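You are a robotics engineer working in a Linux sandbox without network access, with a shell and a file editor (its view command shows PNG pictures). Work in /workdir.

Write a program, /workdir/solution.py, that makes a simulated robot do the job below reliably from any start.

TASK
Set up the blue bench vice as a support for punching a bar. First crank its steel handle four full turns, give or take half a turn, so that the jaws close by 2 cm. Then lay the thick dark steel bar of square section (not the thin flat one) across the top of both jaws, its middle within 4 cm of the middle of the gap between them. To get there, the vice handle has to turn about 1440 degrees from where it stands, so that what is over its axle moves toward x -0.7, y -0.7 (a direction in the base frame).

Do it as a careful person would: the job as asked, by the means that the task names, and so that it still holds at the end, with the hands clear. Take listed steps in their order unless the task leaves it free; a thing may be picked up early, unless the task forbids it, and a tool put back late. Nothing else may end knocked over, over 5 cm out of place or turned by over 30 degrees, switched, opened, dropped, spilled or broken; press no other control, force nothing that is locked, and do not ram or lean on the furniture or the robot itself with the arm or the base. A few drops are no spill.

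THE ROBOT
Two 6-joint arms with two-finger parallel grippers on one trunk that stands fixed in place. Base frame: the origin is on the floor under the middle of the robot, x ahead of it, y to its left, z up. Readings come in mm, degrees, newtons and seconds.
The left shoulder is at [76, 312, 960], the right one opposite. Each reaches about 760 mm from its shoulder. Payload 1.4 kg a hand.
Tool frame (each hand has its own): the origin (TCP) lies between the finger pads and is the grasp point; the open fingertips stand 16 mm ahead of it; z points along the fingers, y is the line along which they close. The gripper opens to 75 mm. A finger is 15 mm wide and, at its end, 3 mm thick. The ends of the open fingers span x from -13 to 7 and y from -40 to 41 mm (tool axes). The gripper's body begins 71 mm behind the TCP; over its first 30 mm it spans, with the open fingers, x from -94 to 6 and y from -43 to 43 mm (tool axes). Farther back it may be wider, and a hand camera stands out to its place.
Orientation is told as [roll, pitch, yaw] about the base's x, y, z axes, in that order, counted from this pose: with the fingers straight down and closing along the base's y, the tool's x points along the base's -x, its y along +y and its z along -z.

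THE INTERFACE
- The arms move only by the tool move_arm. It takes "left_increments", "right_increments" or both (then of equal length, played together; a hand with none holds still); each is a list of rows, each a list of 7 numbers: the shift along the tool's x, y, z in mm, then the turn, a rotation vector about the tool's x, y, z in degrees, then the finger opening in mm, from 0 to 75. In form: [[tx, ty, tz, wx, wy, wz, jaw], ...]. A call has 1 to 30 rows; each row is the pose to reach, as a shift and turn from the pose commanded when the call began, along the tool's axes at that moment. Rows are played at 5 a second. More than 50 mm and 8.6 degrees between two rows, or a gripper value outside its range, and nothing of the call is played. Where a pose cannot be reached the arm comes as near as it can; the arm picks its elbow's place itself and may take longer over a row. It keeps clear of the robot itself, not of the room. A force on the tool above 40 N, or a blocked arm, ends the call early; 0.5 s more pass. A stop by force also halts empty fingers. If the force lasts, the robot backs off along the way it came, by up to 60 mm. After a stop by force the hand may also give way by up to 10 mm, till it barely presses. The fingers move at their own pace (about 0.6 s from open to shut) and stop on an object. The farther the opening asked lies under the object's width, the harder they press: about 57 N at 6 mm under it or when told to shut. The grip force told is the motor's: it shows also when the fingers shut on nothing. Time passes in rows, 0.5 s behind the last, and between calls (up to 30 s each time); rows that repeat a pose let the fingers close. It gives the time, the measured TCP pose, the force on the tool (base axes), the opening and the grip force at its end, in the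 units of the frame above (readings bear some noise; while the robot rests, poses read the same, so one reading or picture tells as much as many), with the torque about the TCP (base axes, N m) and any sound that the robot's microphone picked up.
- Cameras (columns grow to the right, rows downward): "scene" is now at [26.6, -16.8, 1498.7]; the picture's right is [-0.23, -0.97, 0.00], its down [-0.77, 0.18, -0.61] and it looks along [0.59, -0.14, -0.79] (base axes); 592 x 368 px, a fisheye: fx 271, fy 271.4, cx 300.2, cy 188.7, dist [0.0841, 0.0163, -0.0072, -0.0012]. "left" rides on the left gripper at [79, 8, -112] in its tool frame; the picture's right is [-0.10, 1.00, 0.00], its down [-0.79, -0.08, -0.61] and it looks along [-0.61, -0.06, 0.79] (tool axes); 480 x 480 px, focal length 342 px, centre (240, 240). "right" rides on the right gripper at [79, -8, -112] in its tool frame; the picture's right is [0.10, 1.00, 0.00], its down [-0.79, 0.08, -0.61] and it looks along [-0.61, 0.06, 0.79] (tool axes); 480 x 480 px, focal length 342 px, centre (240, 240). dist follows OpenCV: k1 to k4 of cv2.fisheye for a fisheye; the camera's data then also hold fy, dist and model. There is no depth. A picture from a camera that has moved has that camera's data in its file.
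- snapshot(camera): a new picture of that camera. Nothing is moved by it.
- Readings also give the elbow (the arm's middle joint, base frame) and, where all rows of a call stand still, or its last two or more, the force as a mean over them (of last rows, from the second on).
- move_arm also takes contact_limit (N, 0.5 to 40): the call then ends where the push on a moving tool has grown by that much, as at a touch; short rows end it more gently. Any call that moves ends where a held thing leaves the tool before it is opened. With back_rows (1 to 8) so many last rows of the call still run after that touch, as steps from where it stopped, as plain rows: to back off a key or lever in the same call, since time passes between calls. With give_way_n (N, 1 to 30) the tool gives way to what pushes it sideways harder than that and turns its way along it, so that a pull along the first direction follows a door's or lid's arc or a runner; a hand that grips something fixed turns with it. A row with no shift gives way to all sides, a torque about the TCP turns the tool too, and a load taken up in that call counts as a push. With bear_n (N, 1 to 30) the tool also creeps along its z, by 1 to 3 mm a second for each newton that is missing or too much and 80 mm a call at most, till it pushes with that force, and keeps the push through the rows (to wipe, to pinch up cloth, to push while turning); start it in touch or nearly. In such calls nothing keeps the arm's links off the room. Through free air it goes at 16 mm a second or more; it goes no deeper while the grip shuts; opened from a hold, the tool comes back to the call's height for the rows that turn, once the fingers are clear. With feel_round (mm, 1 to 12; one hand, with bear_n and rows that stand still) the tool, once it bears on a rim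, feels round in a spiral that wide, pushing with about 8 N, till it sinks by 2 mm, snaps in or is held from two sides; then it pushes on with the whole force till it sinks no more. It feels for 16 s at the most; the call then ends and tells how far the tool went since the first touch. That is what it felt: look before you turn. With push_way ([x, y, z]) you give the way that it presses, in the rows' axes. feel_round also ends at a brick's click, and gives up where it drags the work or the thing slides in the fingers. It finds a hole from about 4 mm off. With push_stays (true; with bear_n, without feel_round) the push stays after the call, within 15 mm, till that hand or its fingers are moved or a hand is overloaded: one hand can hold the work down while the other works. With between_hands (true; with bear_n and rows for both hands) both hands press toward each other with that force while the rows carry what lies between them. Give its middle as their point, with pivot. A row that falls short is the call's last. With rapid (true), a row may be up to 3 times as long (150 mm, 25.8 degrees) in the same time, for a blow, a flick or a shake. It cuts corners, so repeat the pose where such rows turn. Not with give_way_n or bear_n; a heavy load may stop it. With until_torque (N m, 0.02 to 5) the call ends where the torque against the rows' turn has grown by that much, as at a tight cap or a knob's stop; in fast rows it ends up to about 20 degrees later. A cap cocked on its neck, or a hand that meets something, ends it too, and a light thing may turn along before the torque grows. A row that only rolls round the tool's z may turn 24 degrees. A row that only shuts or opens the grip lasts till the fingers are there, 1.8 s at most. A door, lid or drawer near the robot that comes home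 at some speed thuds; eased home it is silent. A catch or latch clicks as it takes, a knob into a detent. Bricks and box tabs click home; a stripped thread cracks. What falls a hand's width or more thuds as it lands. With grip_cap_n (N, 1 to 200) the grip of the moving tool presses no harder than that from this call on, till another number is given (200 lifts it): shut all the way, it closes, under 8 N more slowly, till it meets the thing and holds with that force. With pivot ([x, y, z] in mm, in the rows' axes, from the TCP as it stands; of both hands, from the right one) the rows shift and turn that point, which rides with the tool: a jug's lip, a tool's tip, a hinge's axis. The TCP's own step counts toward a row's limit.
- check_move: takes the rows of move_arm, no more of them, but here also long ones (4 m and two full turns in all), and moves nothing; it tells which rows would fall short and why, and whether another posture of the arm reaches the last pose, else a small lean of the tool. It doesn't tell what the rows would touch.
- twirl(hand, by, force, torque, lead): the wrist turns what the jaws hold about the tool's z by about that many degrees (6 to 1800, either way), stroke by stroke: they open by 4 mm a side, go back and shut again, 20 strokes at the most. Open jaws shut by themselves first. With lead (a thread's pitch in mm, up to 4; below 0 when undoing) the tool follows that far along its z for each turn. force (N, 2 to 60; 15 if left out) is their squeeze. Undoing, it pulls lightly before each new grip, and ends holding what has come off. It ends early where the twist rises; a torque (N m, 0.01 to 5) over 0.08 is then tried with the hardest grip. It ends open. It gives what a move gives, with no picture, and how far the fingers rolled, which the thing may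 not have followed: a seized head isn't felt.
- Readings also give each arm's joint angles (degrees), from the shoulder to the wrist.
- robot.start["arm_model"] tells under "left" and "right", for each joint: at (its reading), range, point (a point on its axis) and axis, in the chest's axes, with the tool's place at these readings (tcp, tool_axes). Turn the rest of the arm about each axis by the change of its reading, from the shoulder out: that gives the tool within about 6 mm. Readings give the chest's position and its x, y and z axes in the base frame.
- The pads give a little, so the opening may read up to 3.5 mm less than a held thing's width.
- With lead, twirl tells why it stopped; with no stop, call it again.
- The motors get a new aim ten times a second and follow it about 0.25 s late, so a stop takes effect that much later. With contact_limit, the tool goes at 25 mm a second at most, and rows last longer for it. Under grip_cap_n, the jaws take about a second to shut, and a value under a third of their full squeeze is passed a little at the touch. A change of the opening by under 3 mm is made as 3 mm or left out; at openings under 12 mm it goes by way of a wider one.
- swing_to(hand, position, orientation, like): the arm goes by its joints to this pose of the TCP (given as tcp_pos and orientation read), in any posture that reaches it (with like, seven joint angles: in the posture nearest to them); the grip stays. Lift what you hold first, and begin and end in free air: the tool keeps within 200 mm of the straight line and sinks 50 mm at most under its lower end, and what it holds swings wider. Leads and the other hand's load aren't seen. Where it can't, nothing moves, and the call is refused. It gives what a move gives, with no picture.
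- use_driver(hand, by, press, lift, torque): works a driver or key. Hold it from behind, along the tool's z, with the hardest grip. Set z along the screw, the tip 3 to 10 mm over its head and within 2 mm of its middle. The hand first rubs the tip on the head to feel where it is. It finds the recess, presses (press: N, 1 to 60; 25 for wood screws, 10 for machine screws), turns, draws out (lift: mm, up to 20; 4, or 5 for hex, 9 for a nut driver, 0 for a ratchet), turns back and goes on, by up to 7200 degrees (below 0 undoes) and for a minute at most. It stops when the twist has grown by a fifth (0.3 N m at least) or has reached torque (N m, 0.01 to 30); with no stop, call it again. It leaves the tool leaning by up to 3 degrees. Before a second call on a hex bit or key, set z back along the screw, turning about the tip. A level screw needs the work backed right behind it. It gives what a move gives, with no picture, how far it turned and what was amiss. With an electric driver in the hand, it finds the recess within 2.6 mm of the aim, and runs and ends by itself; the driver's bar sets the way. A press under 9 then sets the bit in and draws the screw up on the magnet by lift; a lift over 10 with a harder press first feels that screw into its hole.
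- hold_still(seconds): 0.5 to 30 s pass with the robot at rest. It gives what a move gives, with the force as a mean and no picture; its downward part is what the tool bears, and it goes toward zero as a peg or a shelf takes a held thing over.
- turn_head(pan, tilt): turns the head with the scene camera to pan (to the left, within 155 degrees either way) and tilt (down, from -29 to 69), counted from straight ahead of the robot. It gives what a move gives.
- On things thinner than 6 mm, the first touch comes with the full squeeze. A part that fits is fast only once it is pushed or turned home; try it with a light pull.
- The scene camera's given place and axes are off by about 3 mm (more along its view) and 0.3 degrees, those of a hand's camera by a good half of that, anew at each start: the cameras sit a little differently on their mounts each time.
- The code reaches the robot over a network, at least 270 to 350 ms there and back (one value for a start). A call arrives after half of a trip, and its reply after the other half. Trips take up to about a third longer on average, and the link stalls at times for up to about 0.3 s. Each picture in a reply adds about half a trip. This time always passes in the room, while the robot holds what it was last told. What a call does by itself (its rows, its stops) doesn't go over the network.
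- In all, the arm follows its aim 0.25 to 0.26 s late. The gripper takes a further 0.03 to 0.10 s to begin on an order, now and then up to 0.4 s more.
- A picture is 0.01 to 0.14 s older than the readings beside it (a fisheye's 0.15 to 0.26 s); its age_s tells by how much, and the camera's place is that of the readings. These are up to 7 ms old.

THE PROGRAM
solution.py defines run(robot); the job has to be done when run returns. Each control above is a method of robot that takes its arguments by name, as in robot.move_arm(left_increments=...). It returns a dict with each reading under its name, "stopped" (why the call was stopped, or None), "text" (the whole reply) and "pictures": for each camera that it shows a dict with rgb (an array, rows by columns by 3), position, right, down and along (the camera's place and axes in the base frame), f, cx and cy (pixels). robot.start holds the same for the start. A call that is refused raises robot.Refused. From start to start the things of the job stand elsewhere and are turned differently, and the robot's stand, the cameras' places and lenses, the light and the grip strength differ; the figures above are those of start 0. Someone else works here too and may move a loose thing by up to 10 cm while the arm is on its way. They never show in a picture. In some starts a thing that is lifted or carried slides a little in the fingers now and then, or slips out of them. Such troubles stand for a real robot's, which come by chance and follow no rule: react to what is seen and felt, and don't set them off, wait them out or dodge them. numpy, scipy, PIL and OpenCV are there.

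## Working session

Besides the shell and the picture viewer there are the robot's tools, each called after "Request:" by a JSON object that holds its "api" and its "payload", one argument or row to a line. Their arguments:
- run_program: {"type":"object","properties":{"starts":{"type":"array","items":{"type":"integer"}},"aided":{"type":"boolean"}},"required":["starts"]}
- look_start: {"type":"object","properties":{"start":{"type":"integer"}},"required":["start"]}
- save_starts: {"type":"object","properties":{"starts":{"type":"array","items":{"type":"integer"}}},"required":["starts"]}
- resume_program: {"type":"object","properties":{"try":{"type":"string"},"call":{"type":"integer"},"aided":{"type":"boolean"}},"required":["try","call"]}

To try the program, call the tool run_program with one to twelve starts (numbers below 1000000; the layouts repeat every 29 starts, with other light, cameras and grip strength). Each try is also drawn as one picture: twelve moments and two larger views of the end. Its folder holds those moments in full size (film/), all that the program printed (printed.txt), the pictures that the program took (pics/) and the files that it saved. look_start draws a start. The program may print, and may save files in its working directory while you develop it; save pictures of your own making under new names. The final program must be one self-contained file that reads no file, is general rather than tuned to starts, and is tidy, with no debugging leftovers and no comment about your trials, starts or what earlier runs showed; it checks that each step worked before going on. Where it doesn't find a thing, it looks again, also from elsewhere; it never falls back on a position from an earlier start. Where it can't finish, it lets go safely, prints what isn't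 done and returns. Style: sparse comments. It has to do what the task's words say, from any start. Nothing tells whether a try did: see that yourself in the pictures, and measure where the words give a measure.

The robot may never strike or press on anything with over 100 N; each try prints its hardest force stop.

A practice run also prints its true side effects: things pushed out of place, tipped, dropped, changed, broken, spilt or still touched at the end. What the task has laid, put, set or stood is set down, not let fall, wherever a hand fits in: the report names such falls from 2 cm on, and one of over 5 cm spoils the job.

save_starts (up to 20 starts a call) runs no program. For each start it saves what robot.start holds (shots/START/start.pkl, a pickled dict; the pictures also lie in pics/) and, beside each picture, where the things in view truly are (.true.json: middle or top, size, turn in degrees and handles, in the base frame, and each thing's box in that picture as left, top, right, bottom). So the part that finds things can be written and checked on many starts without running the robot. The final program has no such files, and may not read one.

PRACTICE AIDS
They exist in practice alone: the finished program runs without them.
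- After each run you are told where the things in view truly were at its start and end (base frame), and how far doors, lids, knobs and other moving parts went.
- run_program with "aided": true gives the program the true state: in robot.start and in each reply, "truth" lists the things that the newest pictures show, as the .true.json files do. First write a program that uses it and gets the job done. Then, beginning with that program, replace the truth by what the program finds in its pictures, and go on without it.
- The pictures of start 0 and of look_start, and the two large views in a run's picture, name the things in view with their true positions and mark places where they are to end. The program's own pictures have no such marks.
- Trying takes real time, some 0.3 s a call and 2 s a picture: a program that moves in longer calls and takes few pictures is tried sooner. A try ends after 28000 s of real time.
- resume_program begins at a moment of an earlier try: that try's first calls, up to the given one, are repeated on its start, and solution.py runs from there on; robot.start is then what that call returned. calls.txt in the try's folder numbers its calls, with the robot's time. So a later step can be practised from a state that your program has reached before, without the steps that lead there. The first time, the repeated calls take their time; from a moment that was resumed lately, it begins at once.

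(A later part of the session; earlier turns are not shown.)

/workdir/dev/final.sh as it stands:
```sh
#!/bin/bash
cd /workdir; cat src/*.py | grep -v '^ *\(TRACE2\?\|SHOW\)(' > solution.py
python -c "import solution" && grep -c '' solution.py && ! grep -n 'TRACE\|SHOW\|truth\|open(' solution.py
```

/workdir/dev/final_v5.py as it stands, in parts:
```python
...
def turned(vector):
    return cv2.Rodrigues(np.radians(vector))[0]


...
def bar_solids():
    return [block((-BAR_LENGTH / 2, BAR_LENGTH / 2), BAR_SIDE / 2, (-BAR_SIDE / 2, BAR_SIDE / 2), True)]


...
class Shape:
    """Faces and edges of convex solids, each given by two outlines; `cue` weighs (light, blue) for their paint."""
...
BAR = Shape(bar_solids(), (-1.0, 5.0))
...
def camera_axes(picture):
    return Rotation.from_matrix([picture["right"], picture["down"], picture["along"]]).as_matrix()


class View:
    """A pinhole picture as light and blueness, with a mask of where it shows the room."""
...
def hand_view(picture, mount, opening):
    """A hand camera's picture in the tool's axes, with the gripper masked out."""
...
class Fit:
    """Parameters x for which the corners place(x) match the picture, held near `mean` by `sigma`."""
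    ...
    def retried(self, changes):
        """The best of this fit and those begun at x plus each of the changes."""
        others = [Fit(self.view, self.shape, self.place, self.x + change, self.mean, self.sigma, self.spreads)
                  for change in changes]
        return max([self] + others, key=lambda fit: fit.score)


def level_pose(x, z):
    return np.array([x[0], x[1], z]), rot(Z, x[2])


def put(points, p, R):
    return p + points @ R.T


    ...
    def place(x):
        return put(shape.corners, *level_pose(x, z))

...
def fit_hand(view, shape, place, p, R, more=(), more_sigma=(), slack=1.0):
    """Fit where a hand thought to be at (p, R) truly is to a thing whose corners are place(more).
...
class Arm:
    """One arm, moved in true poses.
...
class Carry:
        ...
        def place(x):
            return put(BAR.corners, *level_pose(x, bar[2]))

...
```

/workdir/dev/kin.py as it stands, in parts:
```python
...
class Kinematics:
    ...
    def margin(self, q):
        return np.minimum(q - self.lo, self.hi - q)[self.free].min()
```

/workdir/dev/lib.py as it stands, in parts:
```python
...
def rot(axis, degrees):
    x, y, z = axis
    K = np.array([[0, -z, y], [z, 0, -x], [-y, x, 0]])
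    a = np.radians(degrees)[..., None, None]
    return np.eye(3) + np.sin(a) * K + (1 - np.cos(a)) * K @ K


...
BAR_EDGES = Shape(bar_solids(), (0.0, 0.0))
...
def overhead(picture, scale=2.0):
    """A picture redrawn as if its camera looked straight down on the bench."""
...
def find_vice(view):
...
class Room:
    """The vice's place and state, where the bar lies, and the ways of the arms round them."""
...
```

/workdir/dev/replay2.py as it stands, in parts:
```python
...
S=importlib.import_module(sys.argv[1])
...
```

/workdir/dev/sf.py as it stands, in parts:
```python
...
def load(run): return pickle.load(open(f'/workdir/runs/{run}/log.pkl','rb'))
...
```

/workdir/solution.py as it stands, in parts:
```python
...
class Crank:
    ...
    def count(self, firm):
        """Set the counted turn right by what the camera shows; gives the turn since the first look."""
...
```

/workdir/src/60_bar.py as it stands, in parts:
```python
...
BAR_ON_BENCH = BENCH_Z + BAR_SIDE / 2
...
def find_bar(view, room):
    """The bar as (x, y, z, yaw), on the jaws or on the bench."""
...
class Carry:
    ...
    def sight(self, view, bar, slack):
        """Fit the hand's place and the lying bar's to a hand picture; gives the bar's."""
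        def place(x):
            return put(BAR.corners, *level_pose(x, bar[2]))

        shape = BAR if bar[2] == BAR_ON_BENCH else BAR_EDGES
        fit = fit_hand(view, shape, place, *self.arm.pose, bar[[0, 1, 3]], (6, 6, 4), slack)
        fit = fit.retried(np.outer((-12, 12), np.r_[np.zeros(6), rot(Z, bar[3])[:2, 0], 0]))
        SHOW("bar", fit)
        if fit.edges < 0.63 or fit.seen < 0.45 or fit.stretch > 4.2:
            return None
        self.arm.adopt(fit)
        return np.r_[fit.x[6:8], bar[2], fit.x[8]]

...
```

View /tmp/a.png

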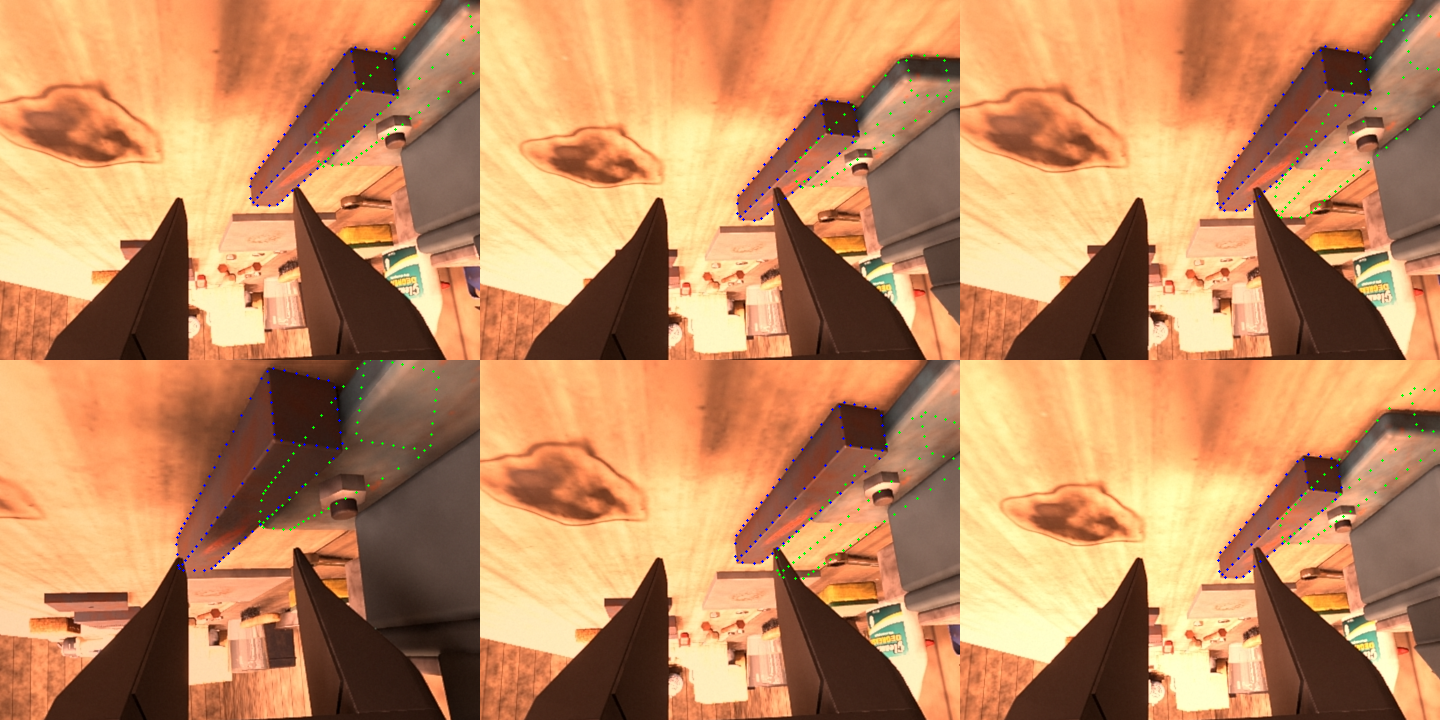

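```bash
cd /workdir && cat > dev/mk_bar_set.py <<'EOF'
import sys,glob,pickle,json,os,numpy as np
from PIL import Image
sys.path.insert(0,'/workdir/dev')
import final_v5 as S
from scipy.spatial.transform import Rotation
D=[]
def rigid(V):
    C=S.BAR.corners; R=Rotation.align_vectors(V-V.mean(0),C)[0].as_matrix(); return V.mean(0),R
for f in sorted(glob.glob('runs/*/log.pkl')):
    try: start,L,F=pickle.load(open(f,'rb'))
    except Exception as e: continue
    L=list(L)
    for e in F:
        if e[0]!='bar' or len(e)!=10: continue
        tag,n,rgb,axes,pos,fo,c,clear,V,_=e
        name,kw,r=L[n-1]
        if name!='snapshot': continue
        side=kw['camera']; pic=r['pictures'][side]
        W=pic['position']+V@S.camera_axes(pic)
        v=S.View(rgb,axes,pos,fo,c,clear)
        T=pos+V@axes
        fit=S.Fit(v,S.BAR_EDGES,lambda x:T+x,np.zeros(3),np.zeros(3),(1,1,1),(1,))
        if fit.edges<0.63: continue
        D.append(dict(run=f.split('/')[1],n=n,rgb=rgb,axes=axes,pos=pos,f=fo,c=c,clear=clear,T=T,z=W.mean(0)[2],edges=fit.edges))
print(len(D),sum(d['z']<830 for d in D))
# the failed start
run='runs/031_start5036'
start,L,F=pickle.load(open('runs/025_start3029/log.pkl','rb'))
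class Rb: pass
rb=Rb(); rb.start=start
arm=S.Arm(rb,'left'); bar=np.array([667.9,-1.3,771,-51.2])
for n in ['100_left','103_left','115_left','119_left','131_left','133_left']:
    d=json.load(open(f'{run}/pics/{n}.json')); d['rgb']=np.array(Image.open(f'{run}/pics/{n}.png').convert('RGB'))
    R=S.camera_axes(d).T@arm.mount[0]; arm.R=R; arm.p=np.array(d['position'])-R@arm.mount[1]
    v=S.hand_view(d,arm.mount,46)
    f=S.fit_hand(v,S.BAR_EDGES,lambda x:S.put(S.BAR.corners,*S.level_pose(x,bar[2])),*arm.pose,bar[[0,1,3]],(6,6,4),1.0)
    D.append(dict(run='031_start5036',n=n,rgb=v.rgb,axes=v.axes,pos=v.position,f=v.f,c=v.centre,clear=v.clear>0.5,T=f.place(f.x),z=771,edges=f.edges))
pickle.dump(D,open('dev/bar_set.pkl','wb'))
EOF
python dev/mk_bar_set.py
cat > dev/t_cue.py <<'EOF'
import sys,pickle,numpy as np,time,cv2
cv2.setNumThreads(1)
sys.path.insert(0,'/workdir/dev')
import final_v5 as S
from scipy.spatial.transform import Rotation
from multiprocessing import Pool
D=[d for d in pickle.load(open('dev/bar_set.pkl','rb')) if d['z']<830]
CUES=[(-1,5),(0,0),(-1,0),(-1,1.5)]
SH=[S.Shape(S.bar_solids(),c) for c in CUES]
def one(a):
    k,rep=a; d=D[k]; rng=np.random.default_rng(1000*rep+k)
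    rgb=d['rgb']
    if rep%2:
        g=np.exp(rng.normal(0,0.25))*np.exp(rng.normal(0,0.2)*np.array([1,0,-1]))
        rgb=(rgb*g).clip(0,255).astype(np.uint8)
    v=S.View(rgb,d['axes'],d['pos'],d['f'],d['c'],d['clear'])
    T=d['T']; Rb=Rotation.align_vectors(T-T.mean(0),S.BAR.corners)[0].as_matrix()
    R=Rb.T; p=-R@T.mean(0)+[0,0,771]
    p=p+rng.normal(0,6,3); R=S.turned(rng.normal(0,2.5,3))@R
    bar=np.r_[rng.normal(0,3,2),rng.normal(0,1.5)]
    out=[]
    for sh in SH:
        f=S.fit_hand(v,sh,lambda x:S.put(S.BAR.corners,*S.level_pose(x,771)),p,R,bar,(6,6,4),1.0)
        f=f.retried(np.outer((-12,12),np.r_[np.zeros(6),1,0,0]))
        err=np.linalg.norm(f.place(f.x)-T,axis=1).max()
        out.append((err,f.edges,f.seen,f.stretch,f.score))
    return out
if __name__=='__main__':
    jobs=[(k,rep) for k in range(len(D)) for rep in range(2)]
    t=time.time()
    with Pool(2) as P: R=np.array(P.map(one,jobs))
    pickle.dump((jobs,R),open('/tmp/cue.pkl','wb'))
    print(len(jobs),time.time()-t)
    def rep(name,A):
        acc=(A[:,1]>=0.63)&(A[:,2]>=0.45)&(A[:,3]<=4.2)
        print(name,'rejected',(~acc).sum(),'accepted wrong(>10mm)',(acc&(A[:,0]>10)).sum(),'>5',(acc&(A[:,0]>5)).sum())
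    for i,c in enumerate(CUES): rep(c,R[:,i])
    for a,b in ((0,1),(0,2),(1,2),(3,1)):
        q=R[:,:,1]-0.003*R[:,:,3]**2
        rep((CUES[a],CUES[b]),np.where((q[:,a]>q[:,b])[:,None],R[:,a],R[:,b]))
EOF
OMP_NUM_THREADS=1 OPENBLAS_NUM_THREADS=1 python dev/t_cue.py
```

```text
Traceback (most recent call last):
  File "/workdir/dev/mk_bar_set.py", line 14, in <module>
    if e[0]!='bar' or len(e)!=10: continue
       ~^^^
KeyError: 0
Traceback (most recent call last):
  File "/workdir/dev/t_cue.py", line 7, in <module>
    D=[d for d in pickle.load(open('dev/bar_set.pkl','rb')) if d['z']<830]
                              ~~~~^^^^^^^^^^^^^^^^^^^^^^^^
FileNotFoundError: [Errno 2] No such file or directory: 'dev/bar_set.pkl'
```

```bash
cd /workdir && sed -i "s/if e\[0\]!='bar' or len(e)!=10/if not isinstance(e,tuple) or e[0]!='bar' or len(e)!=10/" dev/mk_bar_set.py && python dev/mk_bar_set.py && OMP_NUM_THREADS=1 OPENBLAS_NUM_THREADS=1 python dev/t_cue.py
```

```text
222 178
368 216.754629611969
(-1, 5) rejected 30 accepted wrong(>10mm) 12 >5 40
(0, 0) rejected 11 accepted wrong(>10mm) 8 >5 33
(-1, 0) rejected 13 accepted wrong(>10mm) 8 >5 32
(-1, 1.5) rejected 8 accepted wrong(>10mm) 8 >5 34
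((-1, 5), (0, 0)) rejected 6 accepted wrong(>10mm) 6 >5 31
((-1, 5), (-1, 0)) rejected 5 accepted wrong(>10mm) 7 >5 29
((0, 0), (-1, 0)) rejected 7 accepted wrong(>10mm) 9 >5 30
((-1, 1.5), (0, 0)) rejected 7 accepted wrong(>10mm) 9 >5 33
```

```bash
cd /workdir && cat > /tmp/q.py <<'EOF'
import pickle,numpy as np
np.set_printoptions(precision=2,suppress=True,linewidth=200)
D=[d for d in pickle.load(open('dev/bar_set.pkl','rb')) if d['z']<830]
jobs,R=pickle.load(open('/tmp/cue.pkl','rb'))
q=R[:,:,1]-0.003*R[:,:,3]**2
A=np.where((q[:,0]>q[:,2])[:,None],R[:,0],R[:,2])
acc=(A[:,1]>=0.63)&(A[:,2]>=0.45)&(A[:,3]<=4.2)
for j in np.where(~acc|(A[:,0]>8))[0]:
    d=D[jobs[j][0]]
    print(jobs[j],d['run'],d['n'],'ref %.2f'%d['edges'],acc[j],A[j],R[j,:,0],R[j,:,1], np.linalg.norm(d['T'].mean(0)).round())
EOF
python /tmp/q.py
```

```text
(9, 0) 010_start32 80 ref 0.81 False [3.96 0.62 1.   1.62 0.8 ] [ 6.54 19.86  3.96  6.54] [0.56 0.56 0.62 0.56] 47.0
(13, 0) 010_start36 81 ref 0.87 False [52.15  0.6   0.52  4.19  0.68] [17.47 29.37 52.15  6.17] [0.48 0.57 0.6  0.66] 52.0
(29, 1) 010_start48 160 ref 0.77 False [15.45  0.6   1.    2.22  0.84] [15.45 23.29 12.94 13.5 ] [0.6  0.63 0.59 0.59] 59.0
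(54, 0) 011_start39 77 ref 0.77 True [9.41 0.77 1.   0.78 1.06] [9.41 6.65 3.62 7.91] [0.77 0.78 0.75 0.76] 107.0
(55, 0) 011_start39 80 ref 0.68 True [8.14 0.8  1.   1.52 0.96] [14.08  8.14  8.14  8.14] [0.73 0.8  0.8  0.8 ] 56.0
(71, 1) 012_start48 101 ref 0.83 False [18.74  0.44  1.    1.64  0.6 ] [67.88 21.27 18.74 41.21] [0.2  0.43 0.44 0.4 ] 60.0
(97, 1) 013_start71 79 ref 0.82 True [16.62  0.81  0.71  1.45  0.97] [16.93 17.13 16.62  1.79] [0.81 0.81 0.81 0.81] 59.0
(101, 0) 013_start72 80 ref 0.78 True [11.39  0.87  1.    2.03  1.03] [ 7.53 11.41 11.39 11.41] [0.82 0.87 0.87 0.87] 62.0
(101, 1) 013_start72 80 ref 0.78 True [11.37  0.87  1.    2.    1.04] [ 6.82  9.02 11.37 11.37] [0.83 0.83 0.87 0.87] 62.0
(124, 0) 015_start63 78 ref 0.77 True [22.51  0.84  0.57  2.85  1.1 ] [22.51 22.51 43.68 11.95] [0.84 0.84 0.61 0.81] 82.0
(124, 1) 015_start63 78 ref 0.77 True [21.68  0.83  0.57  3.02  1.09] [21.68 21.68 42.43 10.38] [0.83 0.83 0.36 0.8 ] 82.0
(125, 0) 015_start63 82 ref 0.77 True [9.64 0.81 0.63 1.26 0.76] [9.61 9.64 9.64 9.61] [0.81 0.81 0.81 0.81] 50.0
(143, 1) 015_start74 119 ref 0.89 True [14.41  0.75  1.    2.28  0.95] [14.41 14.41 14.41 14.41] [0.75 0.75 0.75 0.75] 48.0
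(145, 1) 015_start75 83 ref 0.95 True [11.69  0.71  0.74  2.46  0.98] [ 6.95 45.72 11.69 11.69] [0.71 0.57 0.71 0.71] 52.0
(153, 1) 016_start61 83 ref 0.85 False [54.67  0.51  0.66  4.52  0.67] [54.67 34.91 13.1  19.47] [0.51 0.55 0.38 0.35] 51.0
(161, 0) 018_start68 139 ref 0.78 True [8.69 0.75 1.   2.08 1.04] [8.69 9.39 8.71 8.71] [0.75 0.78 0.75 0.75] 57.0
(171, 0) 022_start72 81 ref 0.81 True [8.05 0.88 1.   2.19 1.05] [2.79 2.79 8.05 8.05] [0.84 0.84 0.88 0.88] 60.0
(177, 1) 024_start3030 80 ref 0.80 True [9.59 0.87 1.   1.71 1.11] [9.59 9.59 9.59 9.59] [0.87 0.87 0.87 0.87] 62.0
```

```bash
cd /workdir && python - <<'EOF'
p='src/60_bar.py'; s=open(p).read()
old='''        shape = BAR if bar[2] == BAR_ON_BENCH else BAR_EDGES
        fit = fit_hand(view, shape, place, *self.arm.pose, bar[[0, 1, 3]], (6, 6, 4), slack)
        fit = fit.retried(np.outer((-12, 12), np.r_[np.zeros(6), rot(Z, bar[3])[:2, 0], 0]))
'''
new='''        def fitted(shape):
            fit = fit_hand(view, shape, place, *self.arm.pose, bar[[0, 1, 3]], (6, 6, 4), slack)
            return fit.retried(np.outer((-12, 12), np.r_[np.zeros(6), rot(Z, bar[3])[:2, 0], 0]))

        # The paint cue can mistake the vice for the bar, so the edges decide.
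        shapes = (BAR, BAR_EDGES) if bar[2] == BAR_ON_BENCH else (BAR_EDGES,)
        fit = max(map(fitted, shapes), key=lambda fit: fit.edges - 0.003 * fit.stretch ** 2)
'''
assert old in s
open(p,'w').write(s.replace(old,new))
EOF
cat src/*.py | grep -v '^ *\(TRACE2\?\|SHOW\)(' > dev/cand.py && python dev/replay2.py cand 12
cat > dev/t_margin.py <<'EOF'
import sys,json,glob,os,pickle,numpy as np,cv2,time
cv2.setNumThreads(1)
from PIL import Image
sys.path.insert(0,'/workdir/dev')
import cand as S
from multiprocessing import Pool
def pic(f):
    d=json.load(open(f[:-4]+'.json')); d['rgb']=np.array(Image.open(f).convert('RGB')); return d
def one(run):
    sc=sorted(glob.glob(run+'/pics/*_scene.png'))
    if len(sc)<3: return None
    fits=[]
    fl=S.fit_level
    def spy(*a): fits.append(fl(*a)); return fits[-1]
    S.fit_level=spy
    try:
        f=S.find_vice(S.overhead(pic(sc[1]))); fv=fits[-1]
        room=S.Room(*fv.x); room.travel=20
        b=S.find_bar(S.overhead(pic(sc[2])),room); fj,fb=fits[-2:]
    finally: S.fit_level=fl
    g=lambda f:(f.edges,f.contrast,f.seen) if f else (0,0,0)
    return run,g(fv),g(fj),g(fb),b,fv.x
if __name__=='__main__':
    runs=[r for r in sorted(glob.glob('runs/0*')) if int(r[5:8])>=13]
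    with Pool(2) as P: R=[r for r in P.map(one,runs) if r]
    pickle.dump(R,open('/tmp/margin.pkl','wb'))
    np.set_printoptions(precision=2,suppress=True,linewidth=200)
    print(len(R))
    for k,n in ((1,'vice'),(2,'jaws(empty)'),(3,'bench bar')):
        A=np.array([r[k] for r in R]); print(n); print(np.percentile(A,[0,2,5,20,50,95,100],axis=0).T)
    for r in sorted(R,key=lambda r:r[3][1])[:8]: print(r[0],np.array(r[3]),r[4])
    for r in sorted(R,key=lambda r:r[3][0])[:8]: print(r[0],np.array(r[3]),r[4])
    for r in sorted(R,key=lambda r:r[1][1])[:5]: print(r[0],np.array(r[1]))
    for r in sorted(R,key=lambda r:r[1][0])[:5]: print(r[0],np.array(r[1]))
EOF
OMP_NUM_THREADS=1 OPENBLAS_NUM_THREADS=1 python dev/t_margin.py
```

```text
095_scene [667.9  -1.3 771.  -51.2]
   098_left False [  0.9  -3.5   3.   -2.5   0.3   3.3 669.   -1.4 -56.9] e0.60 c0.00 seen0.85 st2.02
   100_left True [ -1.    0.5   1.4   1.5   4.    7.9 667.3  -3.  -51.8] e0.89 c0.00 seen0.94 st1.17
   103_left True [ -0.    0.2   0.6  -0.7   1.3   1.  668.2  -1.8 -51.5] e0.91 c0.00 seen0.87 st0.29
110_scene [668.   -1.3 771.  -51.2]
   112_left False [  0.9  -3.5   3.1  -2.1  -0.5   2.6 668.9  -1.1 -56.9] e0.61 c0.00 seen0.87 st2.02
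   115_left True [ -0.9   0.5   1.3   1.3   3.3   7.5 667.4  -2.8 -51.9] e0.88 c0.00 seen0.92 st1.08
   119_left True [  1.7  -2.1   0.1  -1.3  -0.4  -2.3 668.6  -1.1 -51.5] e0.78 c0.00 seen0.90 st0.82
126_scene [667.9  -1.9 771.  -51.4]
   128_left True [  1.3  -3.7   2.6  -2.1  -1.2   3.5 668.8  -1.3 -56.7] e0.64 c0.00 seen0.87 st1.96
   131_left True [ -2.4   4.1  -0.1   2.4   2.4   4.3 666.8  -2.9 -50.6] e0.88 c0.00 seen0.94 st1.51
   133_left True [ -0.1   0.3   0.1   0.1   1.8   1.2 667.8  -2.7 -50.7] e0.90 c0.00 seen0.87 st0.34
107
vice
[[0.53 0.55 0.55 0.59 0.62 0.69 0.71]
 [0.36 0.37 0.37 0.38 0.39 0.42 0.45]
 [1.   1.   1.   1.   1.   1.   1.  ]]
jaws(empty)
[[0.33 0.34 0.35 0.37 0.39 0.45 0.49]
 [0.   0.   0.   0.   0.   0.   0.  ]
 [1.   1.   1.   1.   1.   1.   1.  ]]
bench bar
[[0.64 0.66 0.68 0.71 0.76 0.88 0.91]
 [0.73 0.96 1.05 1.16 1.22 1.37 1.42]
 [1.   1.   1.   1.   1.   1.   1.  ]]
runs/015_start65 [0.71 0.73 1.  ] [ 514.08 -178.19  771.    -30.03]
runs/016_start65 [0.71 0.77 1.  ] [ 514.15 -178.22  771.    -30.02]
runs/013_start60 [0.84 0.94 1.  ] [554.55 -97.65 771.    27.91]
runs/017_start1011 [0.69 1.05 1.  ] [ 479.   -136.4   771.     47.63]
runs/019_start2001 [0.74 1.05 1.  ] [ 508.88 -148.85  771.     61.56]
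runs/017_start1008 [0.67 1.05 1.  ] [ 569.62 -182.7   771.     54.98]
runs/031_start5042 [0.79 1.05 1.  ] [ 486.38 -134.73  771.     48.81]
runs/013_start71 [0.84 1.08 1.  ] [ 453.79 -273.56  771.      0.07]
runs/013_start77 [0.64 1.22 1.  ] [668.    -6.13 771.   -51.64]
runs/022_start77 [0.64 1.26 1.  ] [668.23  -6.18 771.   -51.73]
runs/017_start1005 [0.66 1.25 1.  ] [668.02  -7.7  771.   -51.72]
runs/027_start4018 [0.67 1.14 1.  ] [ 592.46 -159.8   771.    -15.42]
runs/017_start1008 [0.67 1.05 1.  ] [ 569.62 -182.7   771.     54.98]
runs/016_start61 [0.68 1.14 1.  ] [575.73 -43.29 771.   115.15]
runs/031_start5033 [0.68 1.19 1.  ] [ 581.86 -159.36  771.    -15.43]
runs/023_start3032 [0.68 1.2  1.  ] [ 591.8  -161.17  771.    -15.22]
runs/023_start3031 [0.61 0.36 1.  ]
runs/026_start4012 [0.61 0.37 1.  ]
runs/019_start2008 [0.55 0.37 1.  ]
runs/027_start4017 [0.63 0.37 1.  ]
runs/017_start1001 [0.63 0.37 1.  ]
runs/023_start3037 [0.53 0.41 1.  ]
runs/013_start77 [0.54 0.39 1.  ]
runs/022_start77 [0.55 0.39 1.  ]
runs/031_start5033 [0.55 0.39 1.  ]
runs/019_start2008 [0.55 0.37 1.  ]
```

```bash
cd /workdir && bash dev/final.sh; awk 'length>122' solution.py; python - <<'EOF'
import re
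s=open('/workdir/solution.py').read()
print([s[:m.start()].count('\n') for m in re.finditer(r'\n{4,}',s)])
print([s[:m.start()].count('\n') for m in re.finditer(r'[^\n]\n{1,2}(def |class |# ----)',s)])
EOF
grep -n '#' solution.py; cp solution.py dev/final_v6.py
```

```text
1391
[]
[76, 187, 279, 464, 1299]
77:# ---- shapes of the things ----
188:# ---- pictures ----
280:# ---- fitting shapes to pictures ----
465:# ---- arms ----
694:            # Round the working space the hands stay high.
720:        # A carried bar stays over the bench.
804:# ---- the handle ----
978:# ---- the bar ----
1137:        # The paint cue can mistake the vice for the bar, so the edges decide.
1300:# ---- the job ----
```

Request:
{"api": "run_program", "payload": {
  "starts": [5036,6022,6051]
}}

```text
start 5036: the program ran to its end; ended at 278 s after 133 calls; force stops 0; side effects: none; picture: runs/032_start5036/film.png
truly, at the start (base frame, mm): vice handle middle [585.0, 207.0, 810.0], turned to -0.0 degrees (shut 0.0, open 2448.0); square steel bar middle [663.0, -7.0, 771.0], turned 128.0 degrees; vice jaw middle [646.0, 147.0, 825.0], slid to -0.0 (shut 0.0, open 34.0)
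truly, at the end (base frame, mm): vice handle middle [599.0, 193.0, 810.0], turned to 1433.3 degrees (shut 0.0, open 2448.0); square steel bar middle [650.0, 142.0, 899.0], turned 135.0 degrees; vice jaw middle [660.0, 133.0, 825.0], slid to 19.9 (shut 0.0, open 34.0); work gloves middle [410.0, 765.0, 973.0], turned 35.0 degrees; top tool cabinet drawer middle [254.0, 820.0, 872.0], slid to 0.0 (shut 0.0, open 375.0)
truly, parts that move: vice handle turns from 0 (shut) to 2448 (open) degrees: -0 at the start, -0 to 1433.3 on the way, 1433.3 at the end; vice jaw slides from 0 (shut) to 34 (open) mm: -0 at the start, -0 to 19.9 on the way, 19.9 at the end; top tool cabinet drawer slides from 0 (shut) to 375 (open) mm: 0 at the start, 0 to 0 on the way, 0 at the end; second tool cabinet drawer slides from 0 (shut) to 375 (open) mm: 0 at the start, 0 to 0 on the way, 0 at the end
Done: the jaws are closed by 4 turns and the bar lies across them.

start 6022: the program ran to its end; ended at 287 s after 134 calls; force stops 0; side effects: none; picture: runs/032_start6022/film.png
truly, at the start (base frame, mm): vice handle middle [585.0, 207.0, 810.0], turned to -0.0 degrees (shut 0.0, open 2448.0); square steel bar middle [663.0, -7.0, 771.0], turned 128.0 degrees; vice jaw middle [646.0, 147.0, 825.0], slid to -0.0 (shut 0.0, open 34.0); work gloves middle [410.0, 765.0, 973.0], turned 35.0 degrees; top tool cabinet drawer middle [254.0, 820.0, 872.0], slid to 0.0 (shut 0.0, open 375.0); second tool cabinet drawer middle [254.0, 820.0, 779.0], slid to 0.0 (shut 0.0, open 375.0); ear defenders middle [247.0, 955.0, 1001.0], turned -25.0 degrees
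truly, at the end (base frame, mm): vice handle middle [599.0, 193.0, 810.0], turned to 1434.1 degrees (shut 0.0, open 2448.0); square steel bar middle [653.0, 140.0, 899.0], turned 134.0 degrees; vice jaw middle [660.0, 133.0, 825.0], slid to 19.9 (shut 0.0, open 34.0); work gloves middle [410.0, 765.0, 973.0], turned 35.0 degrees; top tool cabinet drawer middle [254.0, 820.0, 872.0], slid to 0.0 (shut 0.0, open 375.0)
truly, parts that move: vice handle turns from 0 (shut) to 2448 (open) degrees: -0 at the start, -0 to 1434.1 on the way, 1434.1 at the end; vice jaw slides from 0 (shut) to 34 (open) mm: -0 at the start, -0 to 19.9 on the way, 19.9 at the end; top tool cabinet drawer slides from 0 (shut) to 375 (open) mm: 0 at the start, 0 to 0 on the way, 0 at the end; second tool cabinet drawer slides from 0 (shut) to 375 (open) mm: 0 at the start, 0 to 0 on the way, 0 at the end
Done: the jaws are closed by 4 turns and the bar lies across them.

start 6051: the program ran to its end; ended at 287 s after 134 calls; force stops 0; side effects: none; picture: runs/032_start6051/film.png
truly, at the start (base frame, mm): vice handle middle [585.0, 207.0, 810.0], turned to -0.0 degrees (shut 0.0, open 2448.0); square steel bar middle [663.0, -7.0, 771.0], turned 128.0 degrees; vice jaw middle [646.0, 147.0, 825.0], slid to -0.0 (shut 0.0, open 34.0); work gloves middle [410.0, 765.0, 973.0], turned 35.0 degrees; top tool cabinet drawer middle [254.0, 820.0, 872.0], slid to 0.0 (shut 0.0, open 375.0); second tool cabinet drawer middle [254.0, 820.0, 779.0], slid to 0.0 (shut 0.0, open 375.0); ear defenders middle [247.0, 955.0, 1001.0], turned -25.0 degrees
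truly, at the end (base frame, mm): vice handle middle [599.0, 193.0, 810.0], turned to 1437.5 degrees (shut 0.0, open 2448.0); square steel bar middle [655.0, 141.0, 899.0], turned 134.0 degrees; vice jaw middle [660.0, 132.0, 825.0], slid to 20.0 (shut 0.0, open 34.0); work gloves middle [410.0, 765.0, 973.0], turned 35.0 degrees; top tool cabinet drawer middle [254.0, 820.0, 872.0], slid to 0.0 (shut 0.0, open 375.0)
truly, parts that move: vice handle turns from 0 (shut) to 2448 (open) degrees: -0 at the start, -0 to 1437.5 on the way, 1437.5 at the end; vice jaw slides from 0 (shut) to 34 (open) mm: -0 at the start, -0 to 20 on the way, 20 at the end; top tool cabinet drawer slides from 0 (shut) to 375 (open) mm: 0 at the start, 0 to 0 on the way, 0 at the end; second tool cabinet drawer slides from 0 (shut) to 375 (open) mm: 0 at the start, 0 to 0 on the way, 0 at the end
Done: the jaws are closed by 4 turns and the bar lies across them.
```

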